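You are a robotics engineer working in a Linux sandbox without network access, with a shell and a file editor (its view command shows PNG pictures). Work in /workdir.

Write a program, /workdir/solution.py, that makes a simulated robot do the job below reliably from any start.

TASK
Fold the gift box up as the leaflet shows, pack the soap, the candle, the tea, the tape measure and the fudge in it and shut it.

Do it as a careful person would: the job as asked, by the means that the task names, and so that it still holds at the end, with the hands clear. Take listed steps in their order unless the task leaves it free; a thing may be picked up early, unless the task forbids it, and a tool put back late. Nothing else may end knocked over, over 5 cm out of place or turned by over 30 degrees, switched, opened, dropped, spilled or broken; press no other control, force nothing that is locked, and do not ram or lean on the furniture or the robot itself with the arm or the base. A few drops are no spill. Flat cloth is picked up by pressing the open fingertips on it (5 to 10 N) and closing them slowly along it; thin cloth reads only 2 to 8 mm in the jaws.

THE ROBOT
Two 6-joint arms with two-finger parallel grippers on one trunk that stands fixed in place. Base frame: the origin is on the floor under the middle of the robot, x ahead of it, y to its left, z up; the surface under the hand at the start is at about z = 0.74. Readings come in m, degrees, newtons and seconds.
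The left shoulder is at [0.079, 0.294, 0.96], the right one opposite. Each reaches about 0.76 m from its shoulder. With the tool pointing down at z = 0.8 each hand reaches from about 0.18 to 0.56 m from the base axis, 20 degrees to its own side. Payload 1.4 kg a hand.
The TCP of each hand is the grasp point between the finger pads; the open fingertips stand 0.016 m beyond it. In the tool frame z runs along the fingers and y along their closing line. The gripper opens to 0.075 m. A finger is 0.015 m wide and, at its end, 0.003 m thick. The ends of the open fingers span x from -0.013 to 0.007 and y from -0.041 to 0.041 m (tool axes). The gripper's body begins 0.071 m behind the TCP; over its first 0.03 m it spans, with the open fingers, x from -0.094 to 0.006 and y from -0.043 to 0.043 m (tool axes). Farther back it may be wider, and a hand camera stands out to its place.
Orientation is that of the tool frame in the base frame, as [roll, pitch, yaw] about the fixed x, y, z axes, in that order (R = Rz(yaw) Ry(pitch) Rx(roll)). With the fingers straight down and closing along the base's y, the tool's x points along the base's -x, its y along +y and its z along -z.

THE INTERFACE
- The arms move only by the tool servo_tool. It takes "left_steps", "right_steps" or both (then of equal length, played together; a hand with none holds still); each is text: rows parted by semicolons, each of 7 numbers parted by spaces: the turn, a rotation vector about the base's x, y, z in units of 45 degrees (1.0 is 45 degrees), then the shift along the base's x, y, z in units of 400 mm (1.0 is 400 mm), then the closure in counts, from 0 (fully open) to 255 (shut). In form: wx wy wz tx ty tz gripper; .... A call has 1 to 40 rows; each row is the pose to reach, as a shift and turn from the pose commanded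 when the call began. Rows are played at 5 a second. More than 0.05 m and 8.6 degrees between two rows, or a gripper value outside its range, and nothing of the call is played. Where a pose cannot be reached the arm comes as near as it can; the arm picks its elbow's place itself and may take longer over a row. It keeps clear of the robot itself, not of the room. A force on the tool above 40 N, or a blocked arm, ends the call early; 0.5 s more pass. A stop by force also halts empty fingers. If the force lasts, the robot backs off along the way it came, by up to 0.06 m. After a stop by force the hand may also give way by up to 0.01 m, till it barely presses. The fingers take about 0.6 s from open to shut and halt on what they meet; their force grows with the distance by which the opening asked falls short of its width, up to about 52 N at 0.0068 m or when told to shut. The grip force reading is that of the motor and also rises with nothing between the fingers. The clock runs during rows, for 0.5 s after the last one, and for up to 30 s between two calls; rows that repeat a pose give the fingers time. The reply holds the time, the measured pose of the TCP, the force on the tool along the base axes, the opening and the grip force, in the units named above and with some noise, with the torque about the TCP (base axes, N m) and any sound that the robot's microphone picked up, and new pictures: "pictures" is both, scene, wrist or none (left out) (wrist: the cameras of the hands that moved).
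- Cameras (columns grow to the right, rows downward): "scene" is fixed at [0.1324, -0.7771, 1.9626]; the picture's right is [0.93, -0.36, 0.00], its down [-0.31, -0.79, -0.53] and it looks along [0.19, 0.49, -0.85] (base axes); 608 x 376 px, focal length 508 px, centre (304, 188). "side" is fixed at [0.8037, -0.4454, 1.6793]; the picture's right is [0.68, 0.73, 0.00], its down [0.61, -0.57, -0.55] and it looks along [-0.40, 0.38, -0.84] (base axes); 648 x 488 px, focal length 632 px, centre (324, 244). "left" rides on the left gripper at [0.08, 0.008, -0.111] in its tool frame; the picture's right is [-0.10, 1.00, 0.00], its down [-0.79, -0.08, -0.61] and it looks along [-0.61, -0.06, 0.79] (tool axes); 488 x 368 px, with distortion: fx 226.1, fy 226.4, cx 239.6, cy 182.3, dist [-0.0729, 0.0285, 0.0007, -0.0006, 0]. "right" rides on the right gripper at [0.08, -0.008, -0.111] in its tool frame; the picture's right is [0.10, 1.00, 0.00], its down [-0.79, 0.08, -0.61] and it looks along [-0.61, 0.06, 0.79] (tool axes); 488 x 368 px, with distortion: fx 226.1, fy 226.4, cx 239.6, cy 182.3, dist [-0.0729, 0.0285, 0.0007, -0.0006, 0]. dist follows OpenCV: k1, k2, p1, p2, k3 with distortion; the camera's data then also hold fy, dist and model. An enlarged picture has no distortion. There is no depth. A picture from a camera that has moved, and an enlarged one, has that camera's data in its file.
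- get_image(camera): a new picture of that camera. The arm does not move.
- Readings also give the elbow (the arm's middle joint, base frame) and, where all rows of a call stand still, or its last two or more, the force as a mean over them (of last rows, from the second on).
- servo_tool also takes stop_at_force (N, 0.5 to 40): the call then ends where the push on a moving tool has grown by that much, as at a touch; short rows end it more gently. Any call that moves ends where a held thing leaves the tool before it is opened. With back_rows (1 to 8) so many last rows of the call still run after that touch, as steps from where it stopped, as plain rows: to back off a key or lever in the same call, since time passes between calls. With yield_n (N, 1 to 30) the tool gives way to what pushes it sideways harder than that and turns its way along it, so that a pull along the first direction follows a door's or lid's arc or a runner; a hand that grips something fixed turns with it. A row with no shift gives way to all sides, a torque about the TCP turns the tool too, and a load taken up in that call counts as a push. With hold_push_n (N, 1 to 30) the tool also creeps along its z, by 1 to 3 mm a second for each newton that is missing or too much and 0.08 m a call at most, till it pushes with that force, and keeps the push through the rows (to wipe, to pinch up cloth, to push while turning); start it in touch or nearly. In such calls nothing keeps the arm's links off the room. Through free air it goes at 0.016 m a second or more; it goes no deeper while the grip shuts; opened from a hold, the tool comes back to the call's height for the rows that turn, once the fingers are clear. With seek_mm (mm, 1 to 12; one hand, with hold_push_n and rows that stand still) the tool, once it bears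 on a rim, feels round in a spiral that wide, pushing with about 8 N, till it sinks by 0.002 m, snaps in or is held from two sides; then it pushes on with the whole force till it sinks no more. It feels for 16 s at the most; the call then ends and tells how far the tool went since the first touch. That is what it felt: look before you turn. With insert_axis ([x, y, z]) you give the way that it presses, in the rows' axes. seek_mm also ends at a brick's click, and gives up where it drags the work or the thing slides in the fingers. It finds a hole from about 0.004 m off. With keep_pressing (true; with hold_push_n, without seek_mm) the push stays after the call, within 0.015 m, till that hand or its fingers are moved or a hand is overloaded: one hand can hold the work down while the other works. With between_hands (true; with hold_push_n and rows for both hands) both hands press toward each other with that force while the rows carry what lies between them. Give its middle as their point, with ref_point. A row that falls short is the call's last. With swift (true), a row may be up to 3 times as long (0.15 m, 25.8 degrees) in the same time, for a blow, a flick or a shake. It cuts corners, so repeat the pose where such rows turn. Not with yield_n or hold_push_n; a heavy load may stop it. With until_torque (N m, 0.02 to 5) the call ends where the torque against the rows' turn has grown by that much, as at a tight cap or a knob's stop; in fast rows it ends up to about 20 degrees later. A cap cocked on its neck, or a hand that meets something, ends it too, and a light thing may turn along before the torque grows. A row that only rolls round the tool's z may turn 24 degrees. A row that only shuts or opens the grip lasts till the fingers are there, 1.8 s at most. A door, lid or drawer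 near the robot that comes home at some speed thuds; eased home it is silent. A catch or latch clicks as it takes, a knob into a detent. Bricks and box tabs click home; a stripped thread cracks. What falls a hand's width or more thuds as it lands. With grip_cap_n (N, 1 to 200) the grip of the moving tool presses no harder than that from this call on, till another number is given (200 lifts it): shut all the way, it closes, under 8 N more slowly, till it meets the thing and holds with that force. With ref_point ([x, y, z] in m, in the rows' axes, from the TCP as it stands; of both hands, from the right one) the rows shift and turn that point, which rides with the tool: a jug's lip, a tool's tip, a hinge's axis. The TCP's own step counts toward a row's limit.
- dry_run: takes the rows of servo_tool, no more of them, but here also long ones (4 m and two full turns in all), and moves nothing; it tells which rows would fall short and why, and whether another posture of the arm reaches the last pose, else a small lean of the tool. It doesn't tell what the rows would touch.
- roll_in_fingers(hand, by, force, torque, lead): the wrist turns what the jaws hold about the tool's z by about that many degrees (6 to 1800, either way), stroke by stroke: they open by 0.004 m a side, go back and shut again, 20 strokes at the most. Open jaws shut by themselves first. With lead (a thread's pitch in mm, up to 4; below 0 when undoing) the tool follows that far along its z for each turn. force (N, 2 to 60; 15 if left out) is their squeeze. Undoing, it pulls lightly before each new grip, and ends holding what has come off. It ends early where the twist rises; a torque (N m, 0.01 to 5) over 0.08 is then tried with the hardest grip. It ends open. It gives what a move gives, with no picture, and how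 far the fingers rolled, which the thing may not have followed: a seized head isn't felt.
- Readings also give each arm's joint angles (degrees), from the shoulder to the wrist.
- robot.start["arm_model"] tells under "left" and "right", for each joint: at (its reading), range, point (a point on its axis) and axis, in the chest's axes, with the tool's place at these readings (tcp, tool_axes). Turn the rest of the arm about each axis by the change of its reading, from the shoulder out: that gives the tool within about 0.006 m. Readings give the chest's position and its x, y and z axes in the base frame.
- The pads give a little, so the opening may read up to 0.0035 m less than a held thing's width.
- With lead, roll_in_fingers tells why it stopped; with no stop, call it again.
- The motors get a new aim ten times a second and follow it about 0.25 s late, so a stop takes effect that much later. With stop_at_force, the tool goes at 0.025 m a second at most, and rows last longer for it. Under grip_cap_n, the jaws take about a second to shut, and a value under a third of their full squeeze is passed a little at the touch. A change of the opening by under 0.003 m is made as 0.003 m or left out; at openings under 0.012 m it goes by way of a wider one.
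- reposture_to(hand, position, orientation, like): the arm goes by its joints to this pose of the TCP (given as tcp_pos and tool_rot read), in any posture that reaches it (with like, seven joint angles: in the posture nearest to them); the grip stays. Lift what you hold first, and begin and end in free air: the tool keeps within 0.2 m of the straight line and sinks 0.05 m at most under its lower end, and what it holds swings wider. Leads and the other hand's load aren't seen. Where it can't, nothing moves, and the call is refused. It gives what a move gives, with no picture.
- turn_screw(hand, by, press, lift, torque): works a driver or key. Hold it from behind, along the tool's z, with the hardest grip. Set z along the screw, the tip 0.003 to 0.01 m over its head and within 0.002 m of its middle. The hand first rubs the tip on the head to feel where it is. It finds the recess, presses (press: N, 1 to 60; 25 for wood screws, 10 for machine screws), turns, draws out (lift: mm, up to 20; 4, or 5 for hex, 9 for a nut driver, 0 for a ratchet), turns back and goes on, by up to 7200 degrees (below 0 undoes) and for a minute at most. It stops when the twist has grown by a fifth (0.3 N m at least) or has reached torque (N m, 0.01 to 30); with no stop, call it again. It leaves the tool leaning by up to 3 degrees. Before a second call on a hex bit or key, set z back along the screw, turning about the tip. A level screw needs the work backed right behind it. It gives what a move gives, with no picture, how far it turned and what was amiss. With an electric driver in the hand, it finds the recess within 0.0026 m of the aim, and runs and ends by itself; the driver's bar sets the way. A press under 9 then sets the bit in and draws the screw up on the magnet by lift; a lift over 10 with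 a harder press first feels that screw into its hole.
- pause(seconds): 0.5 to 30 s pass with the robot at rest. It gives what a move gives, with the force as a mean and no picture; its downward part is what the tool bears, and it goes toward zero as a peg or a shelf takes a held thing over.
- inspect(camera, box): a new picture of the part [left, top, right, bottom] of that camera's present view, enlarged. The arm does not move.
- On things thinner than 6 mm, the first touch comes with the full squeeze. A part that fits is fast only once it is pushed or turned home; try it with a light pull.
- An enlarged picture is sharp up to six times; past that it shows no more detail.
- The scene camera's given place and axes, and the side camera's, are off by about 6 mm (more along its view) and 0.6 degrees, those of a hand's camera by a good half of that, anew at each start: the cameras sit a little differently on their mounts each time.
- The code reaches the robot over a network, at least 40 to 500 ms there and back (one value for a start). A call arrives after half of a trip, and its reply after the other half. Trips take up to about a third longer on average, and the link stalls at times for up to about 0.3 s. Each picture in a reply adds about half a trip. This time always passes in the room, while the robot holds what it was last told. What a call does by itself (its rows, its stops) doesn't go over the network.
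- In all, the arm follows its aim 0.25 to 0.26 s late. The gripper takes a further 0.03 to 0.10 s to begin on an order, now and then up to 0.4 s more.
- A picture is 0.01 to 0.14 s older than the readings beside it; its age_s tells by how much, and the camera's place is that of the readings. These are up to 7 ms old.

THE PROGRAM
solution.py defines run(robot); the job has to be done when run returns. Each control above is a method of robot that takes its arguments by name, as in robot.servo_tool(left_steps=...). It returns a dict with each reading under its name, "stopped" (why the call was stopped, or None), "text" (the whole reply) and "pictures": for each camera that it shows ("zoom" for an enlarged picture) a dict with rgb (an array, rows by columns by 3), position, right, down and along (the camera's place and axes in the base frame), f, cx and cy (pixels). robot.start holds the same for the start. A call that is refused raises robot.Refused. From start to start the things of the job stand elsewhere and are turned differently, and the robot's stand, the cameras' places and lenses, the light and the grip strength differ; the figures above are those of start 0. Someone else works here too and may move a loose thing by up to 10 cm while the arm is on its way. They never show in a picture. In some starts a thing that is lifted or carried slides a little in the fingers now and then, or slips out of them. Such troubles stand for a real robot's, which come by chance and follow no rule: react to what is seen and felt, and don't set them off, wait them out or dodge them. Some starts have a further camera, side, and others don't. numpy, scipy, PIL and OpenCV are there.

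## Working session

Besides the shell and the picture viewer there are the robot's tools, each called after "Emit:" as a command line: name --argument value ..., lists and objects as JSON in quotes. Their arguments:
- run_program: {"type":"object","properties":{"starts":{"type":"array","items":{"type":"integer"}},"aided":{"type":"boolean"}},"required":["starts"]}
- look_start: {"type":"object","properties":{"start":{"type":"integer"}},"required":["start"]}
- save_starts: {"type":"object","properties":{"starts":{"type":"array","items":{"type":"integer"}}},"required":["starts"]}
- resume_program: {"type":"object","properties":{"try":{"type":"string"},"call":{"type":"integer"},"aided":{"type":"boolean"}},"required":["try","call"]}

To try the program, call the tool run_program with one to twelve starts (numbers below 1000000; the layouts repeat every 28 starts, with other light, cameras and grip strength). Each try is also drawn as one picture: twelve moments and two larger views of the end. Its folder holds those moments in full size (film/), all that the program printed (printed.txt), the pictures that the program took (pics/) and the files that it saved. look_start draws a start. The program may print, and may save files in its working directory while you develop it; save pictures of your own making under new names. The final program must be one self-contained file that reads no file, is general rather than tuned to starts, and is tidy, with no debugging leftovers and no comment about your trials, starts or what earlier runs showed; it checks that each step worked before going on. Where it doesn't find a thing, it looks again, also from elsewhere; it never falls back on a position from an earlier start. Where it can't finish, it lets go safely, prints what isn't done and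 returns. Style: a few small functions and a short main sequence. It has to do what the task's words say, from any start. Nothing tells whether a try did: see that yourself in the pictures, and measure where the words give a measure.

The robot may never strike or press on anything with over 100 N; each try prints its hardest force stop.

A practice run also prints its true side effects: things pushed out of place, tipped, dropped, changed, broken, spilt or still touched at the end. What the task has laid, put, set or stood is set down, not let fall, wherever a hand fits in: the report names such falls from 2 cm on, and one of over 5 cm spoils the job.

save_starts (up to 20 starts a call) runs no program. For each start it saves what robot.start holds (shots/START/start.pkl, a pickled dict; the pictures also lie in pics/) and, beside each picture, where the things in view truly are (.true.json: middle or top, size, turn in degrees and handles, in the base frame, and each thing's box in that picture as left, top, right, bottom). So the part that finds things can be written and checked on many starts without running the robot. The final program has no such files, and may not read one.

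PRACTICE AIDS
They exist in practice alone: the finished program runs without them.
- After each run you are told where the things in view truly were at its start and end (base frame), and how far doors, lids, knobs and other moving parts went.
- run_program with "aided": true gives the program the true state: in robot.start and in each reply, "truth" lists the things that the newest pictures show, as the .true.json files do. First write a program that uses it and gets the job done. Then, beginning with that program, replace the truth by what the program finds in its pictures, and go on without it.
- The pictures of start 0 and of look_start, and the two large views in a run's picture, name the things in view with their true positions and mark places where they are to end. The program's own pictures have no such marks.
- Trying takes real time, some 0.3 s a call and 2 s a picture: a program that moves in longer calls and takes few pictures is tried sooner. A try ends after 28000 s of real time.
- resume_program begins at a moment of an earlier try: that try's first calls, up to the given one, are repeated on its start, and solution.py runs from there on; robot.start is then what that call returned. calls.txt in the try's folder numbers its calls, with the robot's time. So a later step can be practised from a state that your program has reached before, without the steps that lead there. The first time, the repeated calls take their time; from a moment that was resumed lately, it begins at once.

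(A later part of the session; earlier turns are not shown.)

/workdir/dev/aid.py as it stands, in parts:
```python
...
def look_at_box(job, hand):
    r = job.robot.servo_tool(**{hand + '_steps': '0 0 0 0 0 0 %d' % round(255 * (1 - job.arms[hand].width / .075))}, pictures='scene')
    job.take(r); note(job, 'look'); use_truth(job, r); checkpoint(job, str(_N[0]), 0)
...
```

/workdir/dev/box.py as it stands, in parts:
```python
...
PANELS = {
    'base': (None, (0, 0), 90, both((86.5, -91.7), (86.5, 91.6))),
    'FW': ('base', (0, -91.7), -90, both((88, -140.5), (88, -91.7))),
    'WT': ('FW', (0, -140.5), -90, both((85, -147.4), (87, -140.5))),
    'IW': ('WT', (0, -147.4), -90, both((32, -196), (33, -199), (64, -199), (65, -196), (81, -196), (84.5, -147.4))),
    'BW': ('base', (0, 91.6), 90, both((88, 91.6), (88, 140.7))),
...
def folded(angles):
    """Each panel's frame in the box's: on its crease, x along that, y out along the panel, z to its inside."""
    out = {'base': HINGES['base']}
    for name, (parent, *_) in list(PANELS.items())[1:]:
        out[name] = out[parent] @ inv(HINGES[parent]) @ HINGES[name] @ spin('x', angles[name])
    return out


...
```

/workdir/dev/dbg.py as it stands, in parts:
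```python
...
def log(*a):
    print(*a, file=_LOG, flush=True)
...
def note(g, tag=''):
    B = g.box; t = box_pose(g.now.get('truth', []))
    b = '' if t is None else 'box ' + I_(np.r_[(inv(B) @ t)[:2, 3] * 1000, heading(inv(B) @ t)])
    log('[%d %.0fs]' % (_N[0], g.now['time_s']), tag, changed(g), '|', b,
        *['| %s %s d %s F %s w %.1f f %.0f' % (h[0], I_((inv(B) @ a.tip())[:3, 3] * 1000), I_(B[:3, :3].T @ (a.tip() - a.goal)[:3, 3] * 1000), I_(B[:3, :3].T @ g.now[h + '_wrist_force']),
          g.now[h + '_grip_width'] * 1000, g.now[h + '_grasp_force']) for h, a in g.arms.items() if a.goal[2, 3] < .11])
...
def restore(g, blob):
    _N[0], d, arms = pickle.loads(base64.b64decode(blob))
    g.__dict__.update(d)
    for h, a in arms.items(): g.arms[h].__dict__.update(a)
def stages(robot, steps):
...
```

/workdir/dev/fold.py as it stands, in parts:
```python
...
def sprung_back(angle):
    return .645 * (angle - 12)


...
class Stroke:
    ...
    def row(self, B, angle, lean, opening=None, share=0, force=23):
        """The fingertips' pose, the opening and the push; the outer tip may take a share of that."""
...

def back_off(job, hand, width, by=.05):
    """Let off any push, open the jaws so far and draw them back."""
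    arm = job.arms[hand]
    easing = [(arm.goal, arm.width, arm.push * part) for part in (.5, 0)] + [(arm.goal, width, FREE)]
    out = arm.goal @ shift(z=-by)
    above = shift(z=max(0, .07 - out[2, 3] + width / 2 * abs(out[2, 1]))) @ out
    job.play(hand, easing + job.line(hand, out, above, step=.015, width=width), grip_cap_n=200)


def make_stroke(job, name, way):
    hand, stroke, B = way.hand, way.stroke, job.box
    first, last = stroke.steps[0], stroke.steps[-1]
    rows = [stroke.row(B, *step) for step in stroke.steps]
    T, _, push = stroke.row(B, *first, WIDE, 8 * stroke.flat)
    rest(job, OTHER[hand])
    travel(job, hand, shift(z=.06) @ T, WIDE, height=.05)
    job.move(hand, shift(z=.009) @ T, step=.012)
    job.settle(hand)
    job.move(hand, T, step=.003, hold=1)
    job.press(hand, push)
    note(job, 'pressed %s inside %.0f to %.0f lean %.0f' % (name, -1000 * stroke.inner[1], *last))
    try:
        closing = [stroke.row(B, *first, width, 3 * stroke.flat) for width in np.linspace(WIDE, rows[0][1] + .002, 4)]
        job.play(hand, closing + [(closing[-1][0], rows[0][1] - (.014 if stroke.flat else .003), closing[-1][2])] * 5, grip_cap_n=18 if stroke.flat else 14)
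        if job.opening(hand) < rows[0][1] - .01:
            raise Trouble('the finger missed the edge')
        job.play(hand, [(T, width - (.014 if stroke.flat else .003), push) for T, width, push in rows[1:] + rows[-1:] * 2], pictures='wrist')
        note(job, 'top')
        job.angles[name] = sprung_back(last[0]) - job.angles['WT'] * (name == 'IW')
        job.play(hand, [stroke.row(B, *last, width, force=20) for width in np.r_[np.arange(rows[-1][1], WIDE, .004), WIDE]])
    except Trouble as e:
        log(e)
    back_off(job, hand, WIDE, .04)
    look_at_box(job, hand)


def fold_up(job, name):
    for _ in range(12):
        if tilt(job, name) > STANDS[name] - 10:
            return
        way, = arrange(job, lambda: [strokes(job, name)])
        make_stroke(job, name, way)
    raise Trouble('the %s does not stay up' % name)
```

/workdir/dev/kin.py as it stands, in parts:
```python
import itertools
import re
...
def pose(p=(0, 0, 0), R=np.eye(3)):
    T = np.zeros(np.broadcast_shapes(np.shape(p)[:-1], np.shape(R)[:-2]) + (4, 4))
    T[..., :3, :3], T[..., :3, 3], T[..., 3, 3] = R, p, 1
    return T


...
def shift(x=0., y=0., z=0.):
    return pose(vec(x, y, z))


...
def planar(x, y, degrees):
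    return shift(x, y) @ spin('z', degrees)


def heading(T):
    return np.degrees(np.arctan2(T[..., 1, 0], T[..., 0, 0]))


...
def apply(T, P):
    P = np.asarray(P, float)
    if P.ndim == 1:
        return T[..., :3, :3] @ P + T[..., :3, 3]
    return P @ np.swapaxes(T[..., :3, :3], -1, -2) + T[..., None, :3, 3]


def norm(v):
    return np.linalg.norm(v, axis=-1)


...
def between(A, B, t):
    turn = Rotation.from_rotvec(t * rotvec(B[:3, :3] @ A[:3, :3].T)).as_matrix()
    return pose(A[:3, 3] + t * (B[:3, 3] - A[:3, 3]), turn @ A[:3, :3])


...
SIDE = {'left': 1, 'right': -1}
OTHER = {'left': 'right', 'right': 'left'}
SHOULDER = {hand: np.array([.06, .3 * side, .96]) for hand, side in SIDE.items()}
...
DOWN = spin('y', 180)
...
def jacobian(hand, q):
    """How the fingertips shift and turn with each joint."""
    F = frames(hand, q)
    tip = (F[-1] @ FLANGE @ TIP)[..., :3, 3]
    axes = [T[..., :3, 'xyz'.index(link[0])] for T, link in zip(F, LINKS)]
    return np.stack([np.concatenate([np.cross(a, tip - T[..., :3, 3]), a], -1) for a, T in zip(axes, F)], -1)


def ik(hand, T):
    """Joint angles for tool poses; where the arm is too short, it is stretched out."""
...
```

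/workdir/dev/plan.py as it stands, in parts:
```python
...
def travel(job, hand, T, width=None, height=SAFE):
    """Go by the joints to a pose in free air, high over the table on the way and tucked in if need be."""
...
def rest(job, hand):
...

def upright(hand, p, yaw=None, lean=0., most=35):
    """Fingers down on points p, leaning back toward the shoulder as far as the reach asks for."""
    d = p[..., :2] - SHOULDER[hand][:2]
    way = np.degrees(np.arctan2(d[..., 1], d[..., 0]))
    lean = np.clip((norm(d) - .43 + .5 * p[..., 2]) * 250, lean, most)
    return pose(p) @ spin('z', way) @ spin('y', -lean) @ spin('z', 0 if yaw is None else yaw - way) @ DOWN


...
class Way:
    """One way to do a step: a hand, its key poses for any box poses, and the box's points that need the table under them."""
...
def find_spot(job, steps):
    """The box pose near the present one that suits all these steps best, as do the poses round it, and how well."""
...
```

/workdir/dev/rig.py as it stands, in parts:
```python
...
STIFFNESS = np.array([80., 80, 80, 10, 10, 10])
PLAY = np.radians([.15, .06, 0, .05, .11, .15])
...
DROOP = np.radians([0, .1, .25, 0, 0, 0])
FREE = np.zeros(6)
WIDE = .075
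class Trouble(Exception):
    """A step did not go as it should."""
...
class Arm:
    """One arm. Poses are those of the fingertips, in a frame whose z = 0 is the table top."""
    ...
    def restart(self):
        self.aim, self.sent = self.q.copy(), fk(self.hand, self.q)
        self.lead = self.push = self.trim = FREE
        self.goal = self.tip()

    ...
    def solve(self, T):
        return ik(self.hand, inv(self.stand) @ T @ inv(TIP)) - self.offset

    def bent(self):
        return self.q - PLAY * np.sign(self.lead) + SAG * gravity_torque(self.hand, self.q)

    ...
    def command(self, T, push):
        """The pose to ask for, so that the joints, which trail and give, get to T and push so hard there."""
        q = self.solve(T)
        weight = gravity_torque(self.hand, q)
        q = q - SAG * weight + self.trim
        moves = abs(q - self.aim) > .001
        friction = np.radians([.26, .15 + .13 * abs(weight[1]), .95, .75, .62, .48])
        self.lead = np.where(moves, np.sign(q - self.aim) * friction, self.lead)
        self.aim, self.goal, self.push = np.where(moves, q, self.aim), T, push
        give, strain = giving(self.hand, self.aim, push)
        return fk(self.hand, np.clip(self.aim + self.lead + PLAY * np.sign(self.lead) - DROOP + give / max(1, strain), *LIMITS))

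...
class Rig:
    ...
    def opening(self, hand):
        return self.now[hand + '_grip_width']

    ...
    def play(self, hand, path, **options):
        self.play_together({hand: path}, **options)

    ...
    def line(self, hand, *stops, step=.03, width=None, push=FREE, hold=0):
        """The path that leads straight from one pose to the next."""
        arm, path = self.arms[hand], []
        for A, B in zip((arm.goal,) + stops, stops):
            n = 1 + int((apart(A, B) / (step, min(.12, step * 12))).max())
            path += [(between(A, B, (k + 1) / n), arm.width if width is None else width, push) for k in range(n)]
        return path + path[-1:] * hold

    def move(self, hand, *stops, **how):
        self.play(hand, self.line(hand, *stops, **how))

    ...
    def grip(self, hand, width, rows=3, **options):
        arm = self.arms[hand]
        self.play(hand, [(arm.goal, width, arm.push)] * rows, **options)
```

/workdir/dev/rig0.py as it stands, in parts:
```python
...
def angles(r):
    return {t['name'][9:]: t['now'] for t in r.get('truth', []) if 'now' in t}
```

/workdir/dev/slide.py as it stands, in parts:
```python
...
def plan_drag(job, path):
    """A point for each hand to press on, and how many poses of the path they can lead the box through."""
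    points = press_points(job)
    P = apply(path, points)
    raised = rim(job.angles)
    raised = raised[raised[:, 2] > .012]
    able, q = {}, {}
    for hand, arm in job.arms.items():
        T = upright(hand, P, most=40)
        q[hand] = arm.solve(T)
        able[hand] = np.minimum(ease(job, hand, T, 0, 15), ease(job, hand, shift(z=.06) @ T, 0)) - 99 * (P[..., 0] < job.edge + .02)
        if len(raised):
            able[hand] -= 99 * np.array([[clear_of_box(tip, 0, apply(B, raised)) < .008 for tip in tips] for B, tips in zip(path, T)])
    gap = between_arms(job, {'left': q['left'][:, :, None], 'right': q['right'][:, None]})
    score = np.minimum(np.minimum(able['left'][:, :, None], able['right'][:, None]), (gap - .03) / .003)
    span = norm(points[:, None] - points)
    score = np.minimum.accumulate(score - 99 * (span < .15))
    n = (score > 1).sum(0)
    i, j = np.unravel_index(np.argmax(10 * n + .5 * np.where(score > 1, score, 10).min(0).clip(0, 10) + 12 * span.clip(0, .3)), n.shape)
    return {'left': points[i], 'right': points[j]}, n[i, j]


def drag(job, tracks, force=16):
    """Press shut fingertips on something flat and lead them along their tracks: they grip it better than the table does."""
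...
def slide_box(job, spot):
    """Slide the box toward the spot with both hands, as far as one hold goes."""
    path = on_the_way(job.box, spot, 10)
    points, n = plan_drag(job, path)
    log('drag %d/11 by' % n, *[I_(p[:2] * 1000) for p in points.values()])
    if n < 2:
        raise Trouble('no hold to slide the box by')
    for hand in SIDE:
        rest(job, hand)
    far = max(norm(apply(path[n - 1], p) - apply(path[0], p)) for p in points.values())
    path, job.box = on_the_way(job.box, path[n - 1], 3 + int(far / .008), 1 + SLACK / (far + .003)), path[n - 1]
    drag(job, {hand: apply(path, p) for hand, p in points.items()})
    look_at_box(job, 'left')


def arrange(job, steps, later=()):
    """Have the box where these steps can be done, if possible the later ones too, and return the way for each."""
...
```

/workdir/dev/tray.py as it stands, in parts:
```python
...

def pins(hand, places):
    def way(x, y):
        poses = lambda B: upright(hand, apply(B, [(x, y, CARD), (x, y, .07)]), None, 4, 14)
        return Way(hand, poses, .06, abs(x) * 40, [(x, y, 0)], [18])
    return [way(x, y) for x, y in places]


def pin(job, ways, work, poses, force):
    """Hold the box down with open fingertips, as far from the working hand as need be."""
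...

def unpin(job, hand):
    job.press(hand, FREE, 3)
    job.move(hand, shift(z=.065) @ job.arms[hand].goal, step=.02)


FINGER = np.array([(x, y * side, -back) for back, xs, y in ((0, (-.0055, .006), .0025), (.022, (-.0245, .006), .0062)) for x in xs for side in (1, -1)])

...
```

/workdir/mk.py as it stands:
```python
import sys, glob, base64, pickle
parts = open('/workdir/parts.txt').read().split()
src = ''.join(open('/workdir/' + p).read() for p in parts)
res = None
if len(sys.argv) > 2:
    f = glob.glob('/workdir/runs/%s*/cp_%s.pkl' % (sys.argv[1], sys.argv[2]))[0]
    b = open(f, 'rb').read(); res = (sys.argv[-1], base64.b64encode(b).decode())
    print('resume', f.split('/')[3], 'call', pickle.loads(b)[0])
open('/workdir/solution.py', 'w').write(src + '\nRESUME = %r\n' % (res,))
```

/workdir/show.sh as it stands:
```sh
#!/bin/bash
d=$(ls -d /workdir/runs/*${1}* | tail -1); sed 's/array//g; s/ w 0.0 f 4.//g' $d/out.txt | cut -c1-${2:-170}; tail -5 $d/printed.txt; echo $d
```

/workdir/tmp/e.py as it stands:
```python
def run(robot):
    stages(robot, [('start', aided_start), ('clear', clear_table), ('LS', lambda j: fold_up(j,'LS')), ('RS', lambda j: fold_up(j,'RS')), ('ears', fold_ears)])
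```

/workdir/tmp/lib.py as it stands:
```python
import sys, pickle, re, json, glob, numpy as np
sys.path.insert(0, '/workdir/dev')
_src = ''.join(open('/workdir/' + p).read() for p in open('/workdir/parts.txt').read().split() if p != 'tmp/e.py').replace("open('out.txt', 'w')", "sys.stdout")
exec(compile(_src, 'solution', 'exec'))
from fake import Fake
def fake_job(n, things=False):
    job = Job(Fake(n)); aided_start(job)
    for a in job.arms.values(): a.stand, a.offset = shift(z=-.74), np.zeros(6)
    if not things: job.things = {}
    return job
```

```bash
cd /workdir; python3 - <<'E'
s = open('dev/tray.py').read()
a = s.index("FINGER = ")
s = s[:a] + '''def ear_hold(job, name, flip, angles):
    """Poses that hold an ear by its faces from above, its side wall upright."""
    side = PANELS[name][0]
    E = np.array([folded({**job.angles, side: 90, name: angle})[name] for angle in angles])
    return planar(*apply(E, (0, .044, 0))[:, :2].T, np.degrees(np.arctan2(flip * E[:, 1, 1], flip * E[:, 0, 1]))) @ shift(z=.025) @ DOWN


def ear_steps(job, name):
    hand = job.front if name[1] == 'F' else OTHER[job.front]
    ways = []
    for flip in (1, -1):
        T = ear_hold(job, name, flip, (job.angles[name], 50, 100, EAR_BEND, 90))
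        ways.append(Way(hand, np.r_[T, shift(z=.045) @ T[[0, -1]]], .03, flip=flip))
    places = itertools.product((-.03, 0, .03), (.06, .116, .17, .21) if name[1] == 'F' else (-.06, -.116, -.17))
    return [ways, pins(OTHER[hand], places)]


def fold_ear(job, name, then):
    for _ in range(4):
        if job.angles[name] > 80:
            return
        way = arrange(job, lambda: ear_steps(job, name), [step for ear in then for step in ear_steps(job, ear)])[0]
        hand = way.hand
        T = ear_hold(job, name, way.flip, np.r_[np.arange(job.angles[name], EAR_BEND, 6), [EAR_BEND] * 4, np.linspace(EAR_BEND, 88, 10)])
        if not job.arms[OTHER[hand]].push.any():
            rest(job, hand)
            pin(job, ear_steps(job, name)[1], hand, T, 14)
        travel(job, hand, shift(z=.045) @ T[0], .04)
        job.move(hand, T[0], step=.015)
        job.grip(hand, 0, 5, grip_cap_n=20)
        note(job, 'holds ' + name)
        if job.opening(hand) > .001:
            job.play(hand, [(P, 0, FREE) for P in T[:-10]], pictures='wrist'); note(job, 'top')
            job.play(hand, [(P, 0, FREE) for P in T[-10:]])
            job.angles[name] = 88
        back_off(job, hand, .025, .045)
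        look_at_box(job, hand)
    raise Trouble('the ear %s does not stay in' % name)


def fold_ears(job):
    ears = ['RFE', 'LFE', 'RBE', 'LBE']
    for k, name in enumerate(ears):
        fold_ear(job, name, [ear for ear in ears[k + 1:] if ear[1] == name[1]])
        for hand, arm in job.arms.items():
            if arm.push.any() and k % 2:
                unpin(job, hand)
'''
s = s.replace("def pins(", "EAR_BEND = 150\n\n\ndef pins(").replace("[(x, y, 0)], [18])", "[(x, y, 0)], [14])")
open('dev/tray.py', 'w').write(s)
E
cat > tmp/t.py <<'E'
exec(open('/workdir/tmp/lib.py').read())
job = fake_job(8)
job.angles.update(LS=83, RS=83)
for sq in (180, 0):
  job.square = sq; job.front = 'left' if sq else 'right'
  for edge in (.14, .2, .255, .32, .38):
    job.edge = edge; job.leaflet = planar(edge + .42, 0, -90); job.box = planar(edge + .17, 0, sq)
    out = []
    for ears in (['RFE'], ['LFE'], ['RFE', 'LFE'], ['RBE', 'LBE'], ['RFE', 'LFE', 'RBE', 'LBE']):
        B, s = find_spot(job, [st for e in ears for st in ear_steps(job, e)])
        out.append('%s %.0f: %.0f' % (B[:2, 3].round(2), heading(B), s))
    print(sq, edge, ' | '.join(out))
E
time python3 tmp/t.py
```

```text
180 0.14 [ 0.34 -0.  ] 156: 12 | [0.32 0.  ] 180: 12 | [ 0.34 -0.  ] 156: 12 | [ 0.37 -0.06] -172: 12 | [0.4 0. ] 180: -0
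180 0.2 [ 0.39 -0.  ] 164: 12 | [0.38 0.  ] 180: 12 | [0.38 0.02] 164: 12 | [ 0.36 -0.02] -164: 12 | [0.44 0.  ] 180: 1
180 0.255 [ 0.45 -0.  ] 164: 12 | [0.42 0.02] 180: 12 | [0.41 0.06] 172: 12 | [ 0.38 -0.02] -164: 12 | [0.44 0.  ] 180: 1
180 0.32 [0.49 0.04] 172: 12 | [0.45 0.02] -164: 12 | [0.44 0.1 ] 180: 12 | [ 0.45 -0.1 ] 180: 12 | [0.44 0.  ] 180: 1
180 0.38 [0.52 0.1 ] 180: 12 | [0.45 0.02] -164: 12 | [0.45 0.14] 180: 12 | [ 0.45 -0.1 ] 180: 12 | [0.44 0.  ] 180: 1
0 0.14 [ 0.32 -0.  ] 0: 12 | [0.34 0.  ] 24: 12 | [0.34 0.  ] 24: 12 | [0.37 0.06] -8: 12 | [ 0.4 -0. ] 0: -0
0 0.2 [ 0.38 -0.  ] 0: 12 | [0.39 0.  ] 16: 12 | [ 0.38 -0.02] 16: 12 | [0.36 0.02] -16: 12 | [ 0.44 -0.  ] 0: 1
0 0.255 [ 0.42 -0.02] 0: 12 | [0.45 0.  ] 16: 12 | [ 0.41 -0.06] 8: 12 | [0.38 0.02] -16: 12 | [ 0.44 -0.  ] 0: 1
0 0.32 [ 0.45 -0.02] -16: 12 | [ 0.49 -0.04] 8: 12 | [ 0.44 -0.1 ] 0: 12 | [0.45 0.1 ] 0: 12 | [ 0.44 -0.  ] 0: 1
0 0.38 [ 0.45 -0.02] -16: 12 | [ 0.52 -0.1 ] 0: 12 | [ 0.45 -0.14] 0: 12 | [0.45 0.1 ] 0: 12 | [ 0.44 -0.  ] 0: 1
real	0m26.614s
user	0m24.252s
sys	0m2.085s
```

```bash
cd /workdir; python3 mk.py 047 RS
```

```text
resume 047_start8 call 246
```

Emit:
resume_program --try "runs/047_start8" --call 246 --aided true

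```text
start 8: the program ran to its end; ended at 591 s after 6 calls; force stops 2, the hardest at 40 N; side effects: gift box is still touched; gift box lid is still touched; picture: runs/048_start8/film.png
truly, at the start (base frame, m): gift box middle [0.424, 0.001, 0.741], turned -173.0 degrees; soap middle [0.319, 0.248, 0.75], turned 177.0 degrees; gift box inside top [0.424, -0.001, 0.743], turned -173.0 degrees; candle middle [0.412, 0.268, 0.75], turned 73.0 degrees; tea middle [0.542, 0.242, 0.75], turned -84.0 degrees; tape measure middle [0.35, -0.38, 0.749], turned 42.0 degrees; fudge middle [0.391, -0.501, 0.75], turned 57.0 degrees; gift box right lid wing middle [0.353, -0.241, 0.741], turned to 0.0 degrees (shut 90.0, open 0.0); gift box right back ear middle [0.329, -0.128, 0.741], turned to 0.0 degrees (shut 90.0, open 0.0); gift box lid middle [0.453, -0.224, 0.741], turned to 0.0 degrees (shut 90.0, open 0.0); gift box back wall middle [0.439, -0.114, 0.741], turned to -0.0 degrees (shut 90.0, open 0.0); gift box right side middle [0.313, -0.013, 0.741], turned to 0.0 degrees (shut 90.0, open 0.0); gift box lid flap middle [0.467, -0.33, 0.741], turned to 0.0 degrees (shut 90.0, open 0.0); gift box left lid wing middle [0.554, -0.214, 0.741], turned to 0.0 degrees (shut 90.0, open 0.0); gift box left back ear middle [0.549, -0.099, 0.741], turned to 0.0 degrees (shut 90.0, open 0.0); gift box left side middle [0.534, 0.016, 0.741], turned to 0.0 degrees (shut 90.0, open 0.0)
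truly, at the end (base frame, m): gift box middle [0.417, 0.047, 0.741], turned -174.0 degrees; soap middle [0.402, 0.567, 0.75], turned -150.0 degrees; gift box inside top [0.417, 0.045, 0.743], turned -174.0 degrees; candle middle [0.313, 0.562, 0.75], turned 29.0 degrees; tape measure middle [0.47, -0.558, 0.749], turned -31.0 degrees; fudge middle [0.391, -0.501, 0.75], turned 57.0 degrees; gift box lid middle [0.441, -0.179, 0.741], turned to 0.0 degrees (shut 90.0, open 0.0); gift box left lid wing middle [0.542, -0.172, 0.742], turned to 0.6 degrees (shut 90.0, open 0.0); gift box left side middle [0.509, 0.056, 0.766], turned to 76.9 degrees (shut 90.0, open 0.0); gift box lid flap middle [0.452, -0.285, 0.742], turned to 0.3 degrees (shut 90.0, open 0.0); gift box front wall middle [0.405, 0.162, 0.742], turned to 0.1 degrees (shut 90.0, open 0.0); gift box left front ear middle [0.501, 0.173, 0.764], turned to -9.0 degrees (shut 90.0, open 0.0); gift box wall top middle [0.402, 0.19, 0.742], turned to -0.1 degrees (shut 90.0, open 0.0); gift box right side middle [0.327, 0.037, 0.766], turned to 80.7 degrees (shut 90.0, open 0.0); gift box inner wall middle [0.399, 0.217, 0.742], turned to -0.0 degrees (shut 90.0, open 0.0); gift box right front ear middle [0.314, 0.154, 0.766], turned to -2.0 degrees (shut 90.0, open 0.0)
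truly, parts that move: gift box right lid wing turns from 90 (shut) to 0 (open) degrees: 0 at the start, 0 to 0.4 on the way, 0.4 at the end; gift box right back ear turns from 90 (shut) to 0 (open) degrees: 0 at the start, -16.1 to 0.4 on the way, -2 at the end; gift box lid turns from 90 (shut) to 0 (open) degrees: 0 at the start, 0 to 0 on the way, 0 at the end; gift box back wall turns from 90 (shut) to 0 (open) degrees: -0 at the start, -0 to 0.1 on the way, 0 at the end; gift box right side turns from 90 (shut) to 0 (open) degrees: 0 at the start, 0 to 142.2 on the way, 80.7 at the end; gift box lid flap turns from 90 (shut) to 0 (open) degrees: 0 at the start, 0 to 0.3 on the way, 0.3 at the end; gift box left lid wing turns from 90 (shut) to 0 (open) degrees: 0 at the start, 0 to 0.6 on the way, 0.6 at the end; gift box left back ear turns from 90 (shut) to 0 (open) degrees: 0 at the start, -9.2 to 0 on the way, -9.1 at the end
```

```bash
cd /workdir; ./show.sh "" 150
```

```text
spot [0.424 0.061] 172 score 11.8 (here -99.0)
drag 11/11 by -40,-45 -40,271
  NOTE 252 stopped in row 14 (right hand): the force on the tool passed its limit at 40 N (the readings are from after the stop); the commanded pose i
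TROUBLE stopped in row 14 (right hand): the force on the tool passed its limit at 40 N (the readings are from after the stop); the commanded pose is n
[252 591s]  LFE=-9 LS=77 RFE=-2 RS=81 | box 5,15,14 | l -19,-35,3 d 0,0,0 F 0,-0,4 | r -98,268,2 d 0,0,0 F 2,1,0 w 0.0 f 0
/workdir/runs/048_start8
```

```bash
cd /workdir; tail -3 runs/048_start8/calls.txt | cut -c1-600; cat > tmp/t.py <<'E'
exec(open('/workdir/tmp/lib.py').read())
job = fake_job(8)
restore(job, base64.b64encode(open('/workdir/runs/047_start8/cp_RS.pkl', 'rb').read()))
job.robot.T = {h: a.sent for h, a in job.arms.items()}
old = Arm.command
def cmd(self, T, push):
    C = old(self, T, push)
    if push.any() and self.hand == 'right':
        tau = (ik(self.hand, C) - self.aim) * STIFFNESS
        F = np.linalg.solve(jacobian(self.hand, self.aim).T, tau)
        print(np.degrees(self.aim).round(), push[:3].round(), np.sign(self.lead), F[:3].round(), norm(F[:3]).round())
    return C
Arm.command = cmd
look_at_box = lambda *a: None
slide_box(job, planar(.424, .061, 172))
E
python3 tmp/t.py
```

```text
250 586.1 s servo_tool
251 587.6 s servo_tool
252 590.9 s servo_tool
drag 11/11 by -40,-45 -40,271
[ 12.  53. -13. -49.  -1.  -2.] [ 0.  0. -5.] [ 1.  1.  1. -1. -1. -1.] [  0.   2. -10.] 10.0
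[ 12.  53. -13. -49.  -1.  -2.] [  0.   0. -10.] [ 1.  1.  1. -1. -1. -1.] [  0.   2. -15.] 15.0
[ 12.  53. -13. -49.  -1.  -2.] [  0.   0. -16.] [ 1.  1.  1. -1. -1. -1.] [  0.   2. -21.] 21.0
[ 12.  53. -13. -49.  -1.  -2.] [  0.   0. -16.] [ 1.  1.  1. -1. -1. -1.] [  0.   2. -21.] 21.0
[ 12.  53. -13. -49.  -1.  -2.] [ -7.  -0. -16.] [ 1.  1.  1. -1. -1. -1.] [ -6.   1. -19.] 20.0
[ 12.  54. -14. -47.  -1.  -2.] [ -7.  -0. -16.] [ 1.  1. -1.  1. -1. -1.] [ 14.   6. -17.] 23.0
[ 12.  54. -14. -45.  -1.  -2.] [ -7.  -0. -16.] [ 1.  1. -1.  1. -1. -1.] [ 14.   6. -18.] 23.0
[ 12.  54. -14. -44.  -1.  -2.] [ -7.   0. -16.] [ 1.  1. -1.  1. -1. -1.] [ 14.   6. -19.] 24.0
[ 12.  53. -12. -45.  -1.  -2.] [ -7.   0. -16.] [ 1. -1.  1. -1. -1. -1.] [-24.  -2. -12.] 27.0
[ 12.  51.  -9. -46.  -1.  -2.] [ -7.   0. -16.] [ 1. -1.  1. -1. -1. -1.] [-23.  -2. -12.] 26.0
[ 13.  50.  -6. -48.  -1.  -2.] [ -7.   1. -16.] [ 1. -1.  1. -1. -1. -1.] [-22.  -1. -12.] 25.0
[ 13.  49.  -3. -49.  -1.  -2.] [ -7.   1. -16.] [ 1. -1.  1. -1. -1. -1.] [-22.  -1. -12.] 25.0
[ 13.  47.  -1. -50.  -1.  -2.] [ -7.   1. -16.] [ 1. -1.  1. -1.  1. -1.] [-21.  -1. -12.] 24.0
[ 14.  46.   2. -51.  -1.  -2.] [ -7.   1. -16.] [ 1. -1.  1. -1.  1. -1.] [-21.  -1. -12.] 24.0
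[ 14.  45.   4. -52.  -1.  -2.] [ -7.   1. -16.] [ 1. -1.  1. -1.  1. -1.] [-20.  -0. -12.] 23.0
[ 15.  44.   7. -54.  -1.  -2.] [ -7.   2. -16.] [ 1. -1.  1. -1.  1. -1.] [-20.  -0. -12.] 23.0
[ 16.  42.   9. -55.  -1.  -2.] [ -7.   2. -16.] [ 1. -1.  1. -1.  1. -1.] [-19.  -0. -12.] 23.0
[ 16.  42.   9. -55.  -1.  -2.] [ -7.   2. -16.] [ 1. -1.  1. -1.  1. -1.] [-19.  -0. -12.] 23.0
[ 16.  42.   9. -55.  -1.  -2.] [ -7.   2. -16.] [ 1. -1.  1. -1.  1. -1.] [-19.  -0. -12.] 23.0
[ 16.  42.   9. -55.  -1.  -2.] [  0.   0. -16.] [ 1. -1.  1. -1.  1. -1.] [-13.  -2. -12.] 17.0
[ 16.  42.   9. -55.  -1.  -2.] [  0.   0. -10.] [ 1. -1.  1. -1.  1. -1.] [-13.  -2.  -6.] 14.0
[ 16.  42.   9. -55.  -1.  -2.] [ 0.  0. -5.] [ 1. -1.  1. -1.  1. -1.] [-13.  -2.  -1.] 13.0
```

```bash
cd /workdir; python3 - <<'E'
def sub(f, a, b):
    s = open(f).read(); assert a in s, (f, a); open(f, 'w').write(s.replace(a, b))
sub('dev/rig.py', "        self.lead = np.where(moves, np.sign(q - self.aim) * friction, self.lead)\n",
"""        self.way = np.where(moves, np.sign(q - self.aim), self.way)
        self.lead = self.lead + np.clip(self.way - self.lead, *(np.array([-1, 1]) * (.7 if push.any() else 2)))
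""")
sub('dev/rig.py', "self.aim + self.lead + PLAY * np.sign(self.lead) - DROOP", "self.aim + self.lead * (friction + PLAY) - DROOP")
sub('dev/rig.py', "self.q - PLAY * np.sign(self.lead)", "self.q - PLAY * self.way")
sub('dev/rig.py', "self.lead = self.push = self.trim = FREE", "self.way = self.lead = self.push = self.trim = FREE")
sub('dev/dbg.py', "g.arms[h].__dict__.update(a)", "g.arms[h].__dict__.update(a if 'way' in a else dict(a, way=np.sign(a['lead']), lead=np.sign(a['lead'])))")
sub('dev/plan.py', '''def upright(hand, p, yaw=None, lean=0., most=35):
    """Fingers down on points p, leaning back toward the shoulder as far as the reach asks for."""
    d = p[..., :2] - SHOULDER[hand][:2]
    way = np.degrees(np.arctan2(d[..., 1], d[..., 0]))
    lean = np.clip((norm(d) - .43 + .5 * p[..., 2]) * 250, lean, most)
''', '''def upright(hand, p, yaw=None, lean=0., most=35, steady=False):
    """Fingers down on points p, leaning back toward the shoulder as far as the reach asks for; if steady, alike along a track."""
    d = p[..., :2] - SHOULDER[hand][:2]
    way = np.degrees(np.arctan2(d[..., 1], d[..., 0]))
    lean = np.clip((norm(d) - .43 + .5 * p[..., 2]) * 250, lean, most)
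    lean = lean.max(0) if steady else lean
''')
sub('dev/slide.py', "upright(hand, P, most=40)", "upright(hand, P, most=40, steady=True)")
sub('dev/slide.py', '''    drag(job, {hand: apply(path, p) for hand, p in points.items()})
    look_at_box(job, 'left')''', '''    with attempt(job, 'left'):
        drag(job, {hand: apply(path, p) for hand, p in points.items()})''')
s = open('dev/plan.py').read()
s = s.replace('''def upright(''', '''def back_off(job, hand, width=None, by=0.):
    """Let off any push, open the jaws so far, draw them back and lift them over the box."""
    arm = job.arms[hand]
    width = arm.width if width is None else width
    easing = [(arm.goal, arm.width, arm.push * part) for part in (.6, .3, 0)] + [(arm.goal, width, FREE)]
    out = arm.goal @ shift(z=-by)
    above = shift(z=max(0, .07 - out[2, 3] + width / 2 * abs(out[2, 1]))) @ out
    job.play(hand, easing + job.line(hand, out, above, step=.015, width=width), grip_cap_n=200)


@contextlib.contextmanager
def attempt(job, hand):
    """Try a move on the box. If the robot is stopped in it, lift the hands clear. Then see what it did."""
    try:
        yield
    except Trouble as trouble:
        log('trying again:', trouble)
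        for own, arm in job.arms.items():
            if arm.goal[2, 3] < .065:
                back_off(job, own, min(WIDE, job.opening(own) + .015))
    look_at_box(job, hand)


def upright(''')
s = s.replace("        unpin(job, hand)", "        back_off(job, hand)")
open('dev/plan.py', 'w').write(s)
sub('dev/kin.py', "import itertools", "import contextlib\nimport itertools")
s = open('dev/fold.py').read()
a, b = s.index("def back_off"), s.index("def make_stroke")
s = s[:a] + s[b:]
a, b = s.index("    try:\n        closing"), s.index("def fold_up")
s = s[:a] + '''    tight, cap = (.014, 18) if stroke.flat else (.003, 14 if last[0] < 135 else 20)
    closing = [stroke.row(B, *first, width, 3 * stroke.flat) for width in np.linspace(WIDE, rows[0][1] + .002, 4)]
    job.play(hand, closing + [(closing[-1][0], rows[0][1] - tight, closing[-1][2])] * (5 if stroke.flat else 2), grip_cap_n=cap)
    if job.opening(hand) < rows[0][1] - .01:
        raise Trouble('the finger missed the edge')
    job.play(hand, [(T, width - tight, push) for T, width, push in rows[1:] + rows[-1:] * 2], pictures='wrist')
    note(job, 'top')
    job.angles[name] = sprung_back(last[0]) - job.angles['WT'] * (name == 'IW')
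    job.play(hand, [stroke.row(B, *last, width, force=20) for width in np.r_[np.arange(rows[-1][1], WIDE, .004), WIDE]])
    back_off(job, hand, WIDE, .04)


''' + s[b:]
s = s.replace("        make_stroke(job, name, way)", "        with attempt(job, way.hand):\n            make_stroke(job, name, way)")
open('dev/fold.py', 'w').write(s)
s = open('dev/tray.py').read()
a, b = s.index("def unpin"), s.index("def ear_hold")
s = s[:a] + s[b:]
a = s.index("def fold_ear(")
s = s[:a] + '''def turn_ear(job, name, way):
    hand = way.hand
    T = ear_hold(job, name, way.flip, np.r_[np.arange(job.angles[name], EAR_BEND, 6), [EAR_BEND] * 4, np.linspace(EAR_BEND, 88, 10)])
    T = job.box @ T
    if not job.arms[OTHER[hand]].push.any():
        rest(job, hand)
        pin(job, ear_steps(job, name)[1], hand, T, 14)
    travel(job, hand, shift(z=.045) @ T[0], .04)
    job.move(hand, T[0], step=.015)
    job.grip(hand, 0, 5, grip_cap_n=20)
    note(job, 'holds ' + name)
    job.play(hand, [(P, 0, FREE) for P in T[:-10]], pictures='wrist'); note(job, 'top')
    job.play(hand, [(P, 0, FREE) for P in T[-10:]])
    job.angles[name] = 88
    back_off(job, hand, .025)


def fold_ear(job, name, then=None):
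    for _ in range(4):
        if job.angles[name] > 80:
            return
        way = arrange(job, lambda: ear_steps(job, name), ear_steps(job, then) if then else [])[0]
        with attempt(job, way.hand):
            turn_ear(job, name, way)
    raise Trouble('the ear %s does not stay in' % name)


def fold_ears(job):
    for first, second in (('RFE', 'LFE'), ('RBE', 'LBE')):
        fold_ear(job, first, second)
        fold_ear(job, second)
        for hand in SIDE:
            rest(job, hand)
'''
open('dev/tray.py', 'w').write(s)
E
python3 mk.py; python3 dev/fake.py 8 | tail; python3 mk.py 047 RS
```

```text
ok 158
resume 047_start8 call 246
```

Emit:
resume_program --try "runs/047_start8" --call 246 --aided true

```text
start 8: the program ran to its end; ended at 740 s after 54 calls; force stops 0; side effects: gift box lid is still touched; picture: runs/049_start8/film.png
truly, at the start (base frame, m): gift box middle [0.424, 0.001, 0.741], turned -173.0 degrees; soap middle [0.319, 0.248, 0.75], turned 177.0 degrees; gift box inside top [0.424, -0.001, 0.743], turned -173.0 degrees; candle middle [0.412, 0.268, 0.75], turned 73.0 degrees; tea middle [0.542, 0.242, 0.75], turned -84.0 degrees; tape measure middle [0.35, -0.38, 0.749], turned 42.0 degrees; fudge middle [0.391, -0.501, 0.75], turned 57.0 degrees; gift box right lid wing middle [0.353, -0.241, 0.741], turned to 0.0 degrees (shut 90.0, open 0.0); gift box right back ear middle [0.329, -0.128, 0.741], turned to 0.0 degrees (shut 90.0, open 0.0); gift box lid middle [0.453, -0.224, 0.741], turned to 0.0 degrees (shut 90.0, open 0.0); gift box back wall middle [0.439, -0.114, 0.741], turned to -0.0 degrees (shut 90.0, open 0.0); gift box right side middle [0.313, -0.013, 0.741], turned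 to 0.0 degrees (shut 90.0, open 0.0); gift box lid flap middle [0.467, -0.33, 0.741], turned to 0.0 degrees (shut 90.0, open 0.0); gift box left lid wing middle [0.554, -0.214, 0.741], turned to 0.0 degrees (shut 90.0, open 0.0); gift box left back ear middle [0.549, -0.099, 0.741], turned to 0.0 degrees (shut 90.0, open 0.0); gift box left side middle [0.534, 0.016, 0.741], turned to 0.0 degrees (shut 90.0, open 0.0)
truly, at the end (base frame, m): gift box middle [0.418, 0.052, 0.742], turned 179.0 degrees; soap middle [0.402, 0.567, 0.75], turned -150.0 degrees; gift box inside top [0.418, 0.051, 0.743], turned 179.0 degrees; candle middle [0.313, 0.562, 0.75], turned 29.0 degrees; tea middle [0.493, 0.563, 0.75], turned 31.0 degrees; tape measure middle [0.47, -0.558, 0.749], turned -31.0 degrees; fudge middle [0.391, -0.501, 0.75], turned 57.0 degrees; gift box back wall middle [0.415, -0.064, 0.741], turned to -0.1 degrees (shut 90.0, open 0.0); gift box lid middle [0.413, -0.175, 0.741], turned to 0.1 degrees (shut 90.0, open 0.0); gift box left front ear middle [0.522, 0.167, 0.762], turned to -9.6 degrees (shut 90.0, open 0.0); gift box front wall middle [0.421, 0.169, 0.742], turned to 0.5 degrees (shut 90.0, open 0.0); gift box right back ear middle [0.324, -0.061, 0.766], turned to -1.9 degrees (shut 90.0, open 0.0); gift box wall top middle [0.422, 0.197, 0.742], turned to 0.0 degrees (shut 90.0, open 0.0); gift box right front ear middle [0.359, 0.145, 0.77], turned to 83.6 degrees (shut 90.0, open 0.0); gift box right lid wing middle [0.311, -0.175, 0.742], turned to 0.4 degrees (shut 90.0, open 0.0); gift box left back ear middle [0.514, -0.066, 0.763], turned to -5.8 degrees (shut 90.0, open 0.0)
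truly, parts that move: gift box right lid wing turns from 90 (shut) to 0 (open) degrees: 0 at the start, 0 to 0.4 on the way, 0.4 at the end; gift box right back ear turns from 90 (shut) to 0 (open) degrees: 0 at the start, -2 to 0 on the way, -1.9 at the end; gift box lid turns from 90 (shut) to 0 (open) degrees: 0 at the start, 0 to 6.2 on the way, 0.1 at the end; gift box back wall turns from 90 (shut) to 0 (open) degrees: -0 at the start, -7.7 to 0.3 on the way, -0.1 at the end; gift box right side turns from 90 (shut) to 0 (open) degrees: 0 at the start, 0 to 88.5 on the way, 81.1 at the end; gift box lid flap turns from 90 (shut) to 0 (open) degrees: 0 at the start, 0 to 0.4 on the way, 0.4 at the end; gift box left lid wing turns from 90 (shut) to 0 (open) degrees: 0 at the start, 0 to 0.6 on the way, 0.5 at the end; gift box left back ear turns from 90 (shut) to 0 (open) degrees: 0 at the start, -9.1 to 0 on the way, -5.8 at the end
```

```bash
cd /workdir; ./show.sh "" 150
```

```text
spot [0.424 0.061] 172 score 11.8 (here -99.0)
drag 11/11 by -40,-45 -40,271
[253 596s] look LFE=-9 LS=77 RS=80 | box 3,9,6 | l -39,-41,72 d 5,4,-1 F -1,0,-1 w 0.0 f 39 | r -32,271,75 d -4,1,2 F 1,-0,-1
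[254 600s] pin at [(0, 0.17, 0)]: [2.564 0.057] LBE=-9 RBE=-2 | box 0,0,0 | r -9,264,76 d -5,1,3 F 0,0,-1
[261 616s] holds RFE BW=-2 LID=2 RFE=-2 | box 1,0,1 | l 88,-131,23 d 0,1,-2 F -0,-1,4 w 2.2 f 26 | r 4,173,-0 d 4,3,-3 F 1,-0,17 w 59.8 f 0
[262 623s] top RFE=149 RS=88 | box 1,0,1 | l 64,-51,24 d -0,-1,-1 F -1,1,-0 w 2.6 f 26 | r 4,172,0 d 4,2,-3 F 2,-0,18 w 59.8 f 0
[265 630s] look RFE=80 RS=81 | box 1,0,1 | l 45,-90,67 d 3,-1,-3 F 0,-0,-2 w 25.3 f 0 | r 4,172,0 d 4,2,-3 F 0,0,17 w 59.8 f 0
[268 636s] holds RFE BW=-0 LID=0 | box 0,0,-0 | l 45,-96,19 d 2,-0,-6 F -1,-0,3 w 2.6 f 23 | r 6,172,0 d 4,2,-3 F -1,-0,18 w 59.8 f 0
[269 640s] top BW=-8 FW=1 LID=6 RFE=148 RS=84 | box -0,1,-0 | l 64,-54,17 d -1,-4,-8 F -2,2,-3 w 2.9 f 19 | r 6,172,0 d 4,2,-3 F 0,0,16 w 59.8 f 0
[272 647s] look BW=-1 LID=1 RFE=84 RS=81 | box 0,0,-0 | l 47,-93,66 d 5,-3,-4 F 1,-0,-1 w 25.0 f 0 | r 6,172,0 d 4,2,-3 F 0,0,17 w 59.8 f 0
[275 658s] holds LFE BW=-0 LBE=-6 | box 0,0,-0 | l -94,-137,17 d -0,-5,-8 F 0,-0,0 w 0.0 f 9 | r 6,172,0 d 4,2,-3 F 1,-1,18 w 59.8 f 0
[276 664s] top LS=67 | box 0,0,-0 | l -63,-54,20 d 1,-4,-5 F -3,2,-0 w 0.0 f 9 | r 6,172,0 d 4,2,-3 F 1,-1,18 w 59.8 f 0
[279 671s] look  | box 0,0,-0 | l -39,-95,68 d 4,-5,-2 F 1,-0,-1 w 25.0 f 0 | r 7,172,-0 d 5,2,-3 F -0,-1,18 w 59.8 f 0
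[282 681s] holds LFE  | box 0,0,-0 | l -88,-135,17 d 5,-3,-8 F 2,-1,1 w 0.0 f 36 | r 7,172,-0 d 5,2,-3 F 1,-0,17 w 59.8 f 0
[283 688s] top  | box 0,0,-0 | l -63,-55,21 d 2,-5,-4 F -2,-0,-0 w 0.0 f 37 | r 6,172,0 d 4,2,-3 F -1,0,17 w 59.8 f 0
[286 694s] look  | box 0,0,-0 | l -40,-95,66 d 3,-6,-4 F -0,-1,-0 w 25.0 f 0 | r 6,172,0 d 4,2,-3 F 1,-1,18 w 59.8 f 0
[289 704s] holds LFE  | box 0,0,-0 | l -90,-137,17 d 4,-6,-8 F 0,-0,1 w 0.0 f 8 | r 6,172,0 d 4,2,-3 F -1,0,18 w 59.8 f 0
[290 711s] top  | box -0,1,-0 | l -62,-56,22 d 2,-6,-3 F -3,1,-1 w 0.0 f 9 | r 6,172,0 d 4,2,-3 F 1,-1,17 w 59.8 f 0
[293 717s] look  | box -0,1,-0 | l -41,-94,65 d 1,-5,-5 F 1,-0,-1 w 25.0 f 0 | r 6,172,0 d 4,2,-3 F 0,-1,18 w 59.8 f 0
[296 727s] holds LFE  | box 0,0,-0 | l -90,-135,16 d 3,-4,-9 F -0,1,1 | r 6,171,0 d 4,2,-3 F 0,-1,17 w 59.8 f 0
[297 734s] top  | box 0,0,-0 | l -62,-55,20 d 3,-5,-5 F -2,2,-1 | r 6,171,0 d 4,2,-3 F -1,-0,18 w 59.8 f 0
[300 740s] look  | box 0,0,-0 | l -42,-94,68 d 0,-4,-2 F -0,-0,-1 w 25.0 f 0 | r 6,171,0 d 4,2,-3 F 1,-0,18 w 59.8 f 0
TROUBLE the ear LFE does not stay in
[300 740s]   | box 0,0,-0 | l -42,-94,68 d 0,-4,-2 F -0,-0,-1 w 25.0 f 0 | r 6,171,0 d 4,2,-3 F 1,-0,18 w 59.8 f 0
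/workdir/runs/049_start8
```

```bash
cd /workdir; ls runs/049_start8/pics | grep png | tr '\n' ' '; ls runs/049_start8/film; cat > mont.py <<'E'
import sys, cv2, numpy as np
ims = [cv2.imread(f) for f in sys.argv[2:]]
n = int(sys.argv[1]); w = 1500 // n
ims = [cv2.resize(i, (w, w * 3 // 4)) for i in ims]
ims = [(255 * (i / 255.) ** .75).astype(np.uint8) for i in ims]
ims += [0 * ims[0]] * (-len(ims) % n)
cv2.imwrite('/workdir/tmp/a.png', np.vstack([np.hstack(ims[i:i + n]) for i in range(0, len(ims), n)]))
E
```

```text
294_scene.png 301_scene.png 310_left.png 314_scene.png 318_left.png 321_scene.png 325_left.png 328_scene.png 332_left.png 335_scene.png 339_left.png 342_scene.png 346_left.png 349_scene.png 00_565s.png
01_566s.png
02_596s.png
03_629s.png
04_630s.png
05_647s.png
06_647s.png
07_671s.png
08_694s.png
09_717s.png
10_740s.png
11_740s.png
```

View /workdir/runs/049_start8/film.png

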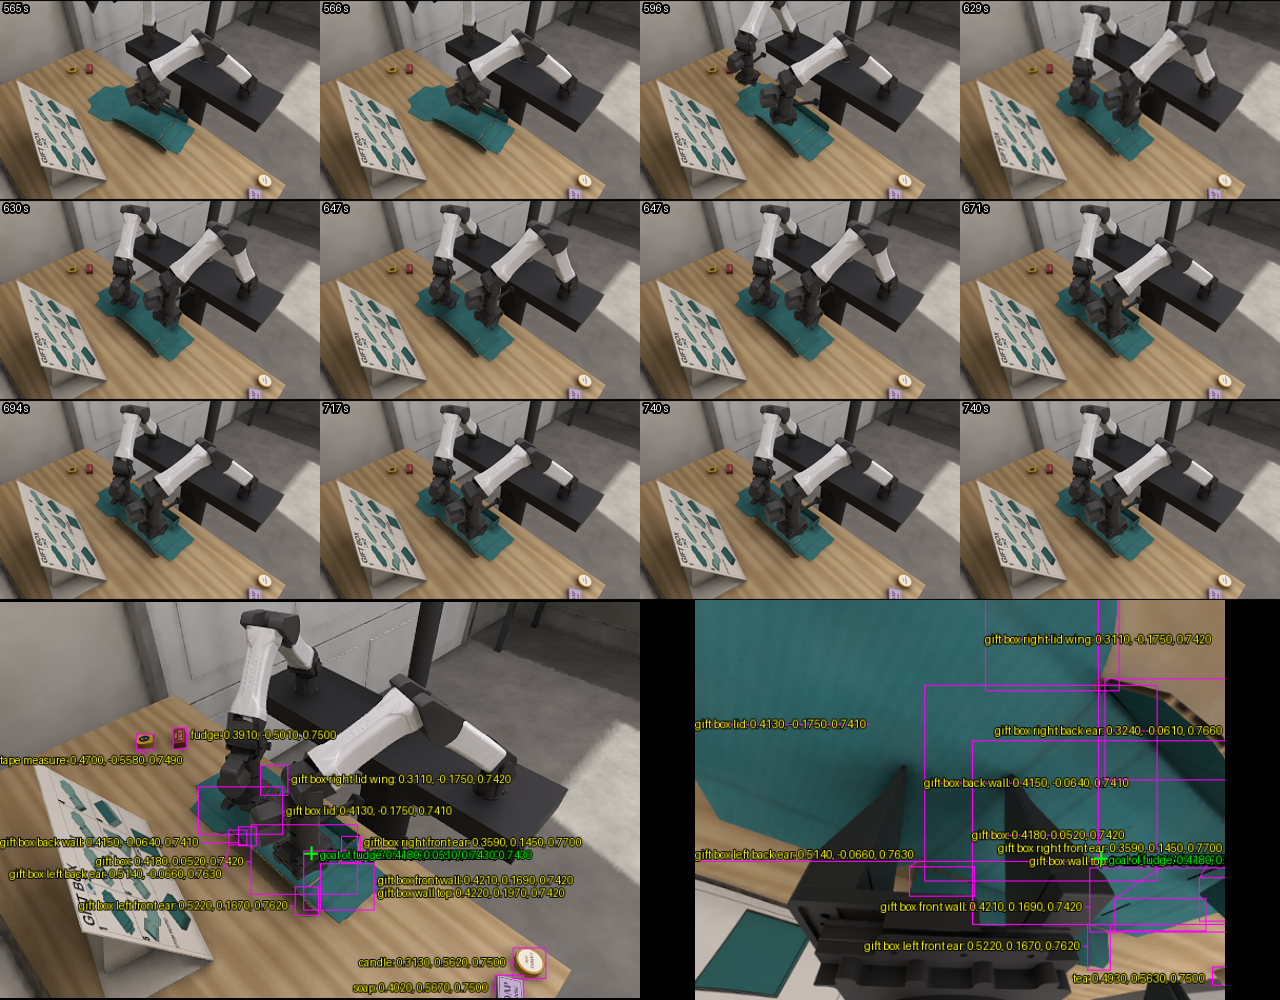

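```bash
cd /workdir; python3 - <<'E'
def sub(f, a, b):
    s = open(f).read(); assert a in s, (f, a); open(f, 'w').write(s.replace(a, b))
sub('dev/tray.py', '''    travel(job, hand, shift(z=.045) @ T[0], .04)
    job.move(hand, T[0], step=.015)
    job.grip(hand, 0, 5, grip_cap_n=20)
''', '''    top = apply(job.box @ folded(job.angles)[name], (0, .044, 0))
    top = 2 * top - apply(job.box @ folded({**job.angles, PANELS[name][0]: 90})[name], (0, .044, 0))
    over = pose((*top[:2], .025), T[0, :3, :3])
    travel(job, hand, shift(z=.05) @ over, .065)
    job.move(hand, over, step=.015)
    job.play(hand, [(between(over, T[0], t), .065 * (1 - t), FREE) for t in (.2, .4, .6, .8, 1, 1, 1)], grip_cap_n=20)
''')
sub('dev/tray.py', "[EAR_BEND] * 4, np.linspace(EAR_BEND, 88, 10)", "[EAR_BEND] * 10, np.linspace(EAR_BEND, 96, 10)")
sub('dev/tray.py', "back_off(job, hand, .025)", "back_off(job, hand, .035)")
E
python3 mk.py 049 253 RS
```

```text
resume 049_start8 call 253
```

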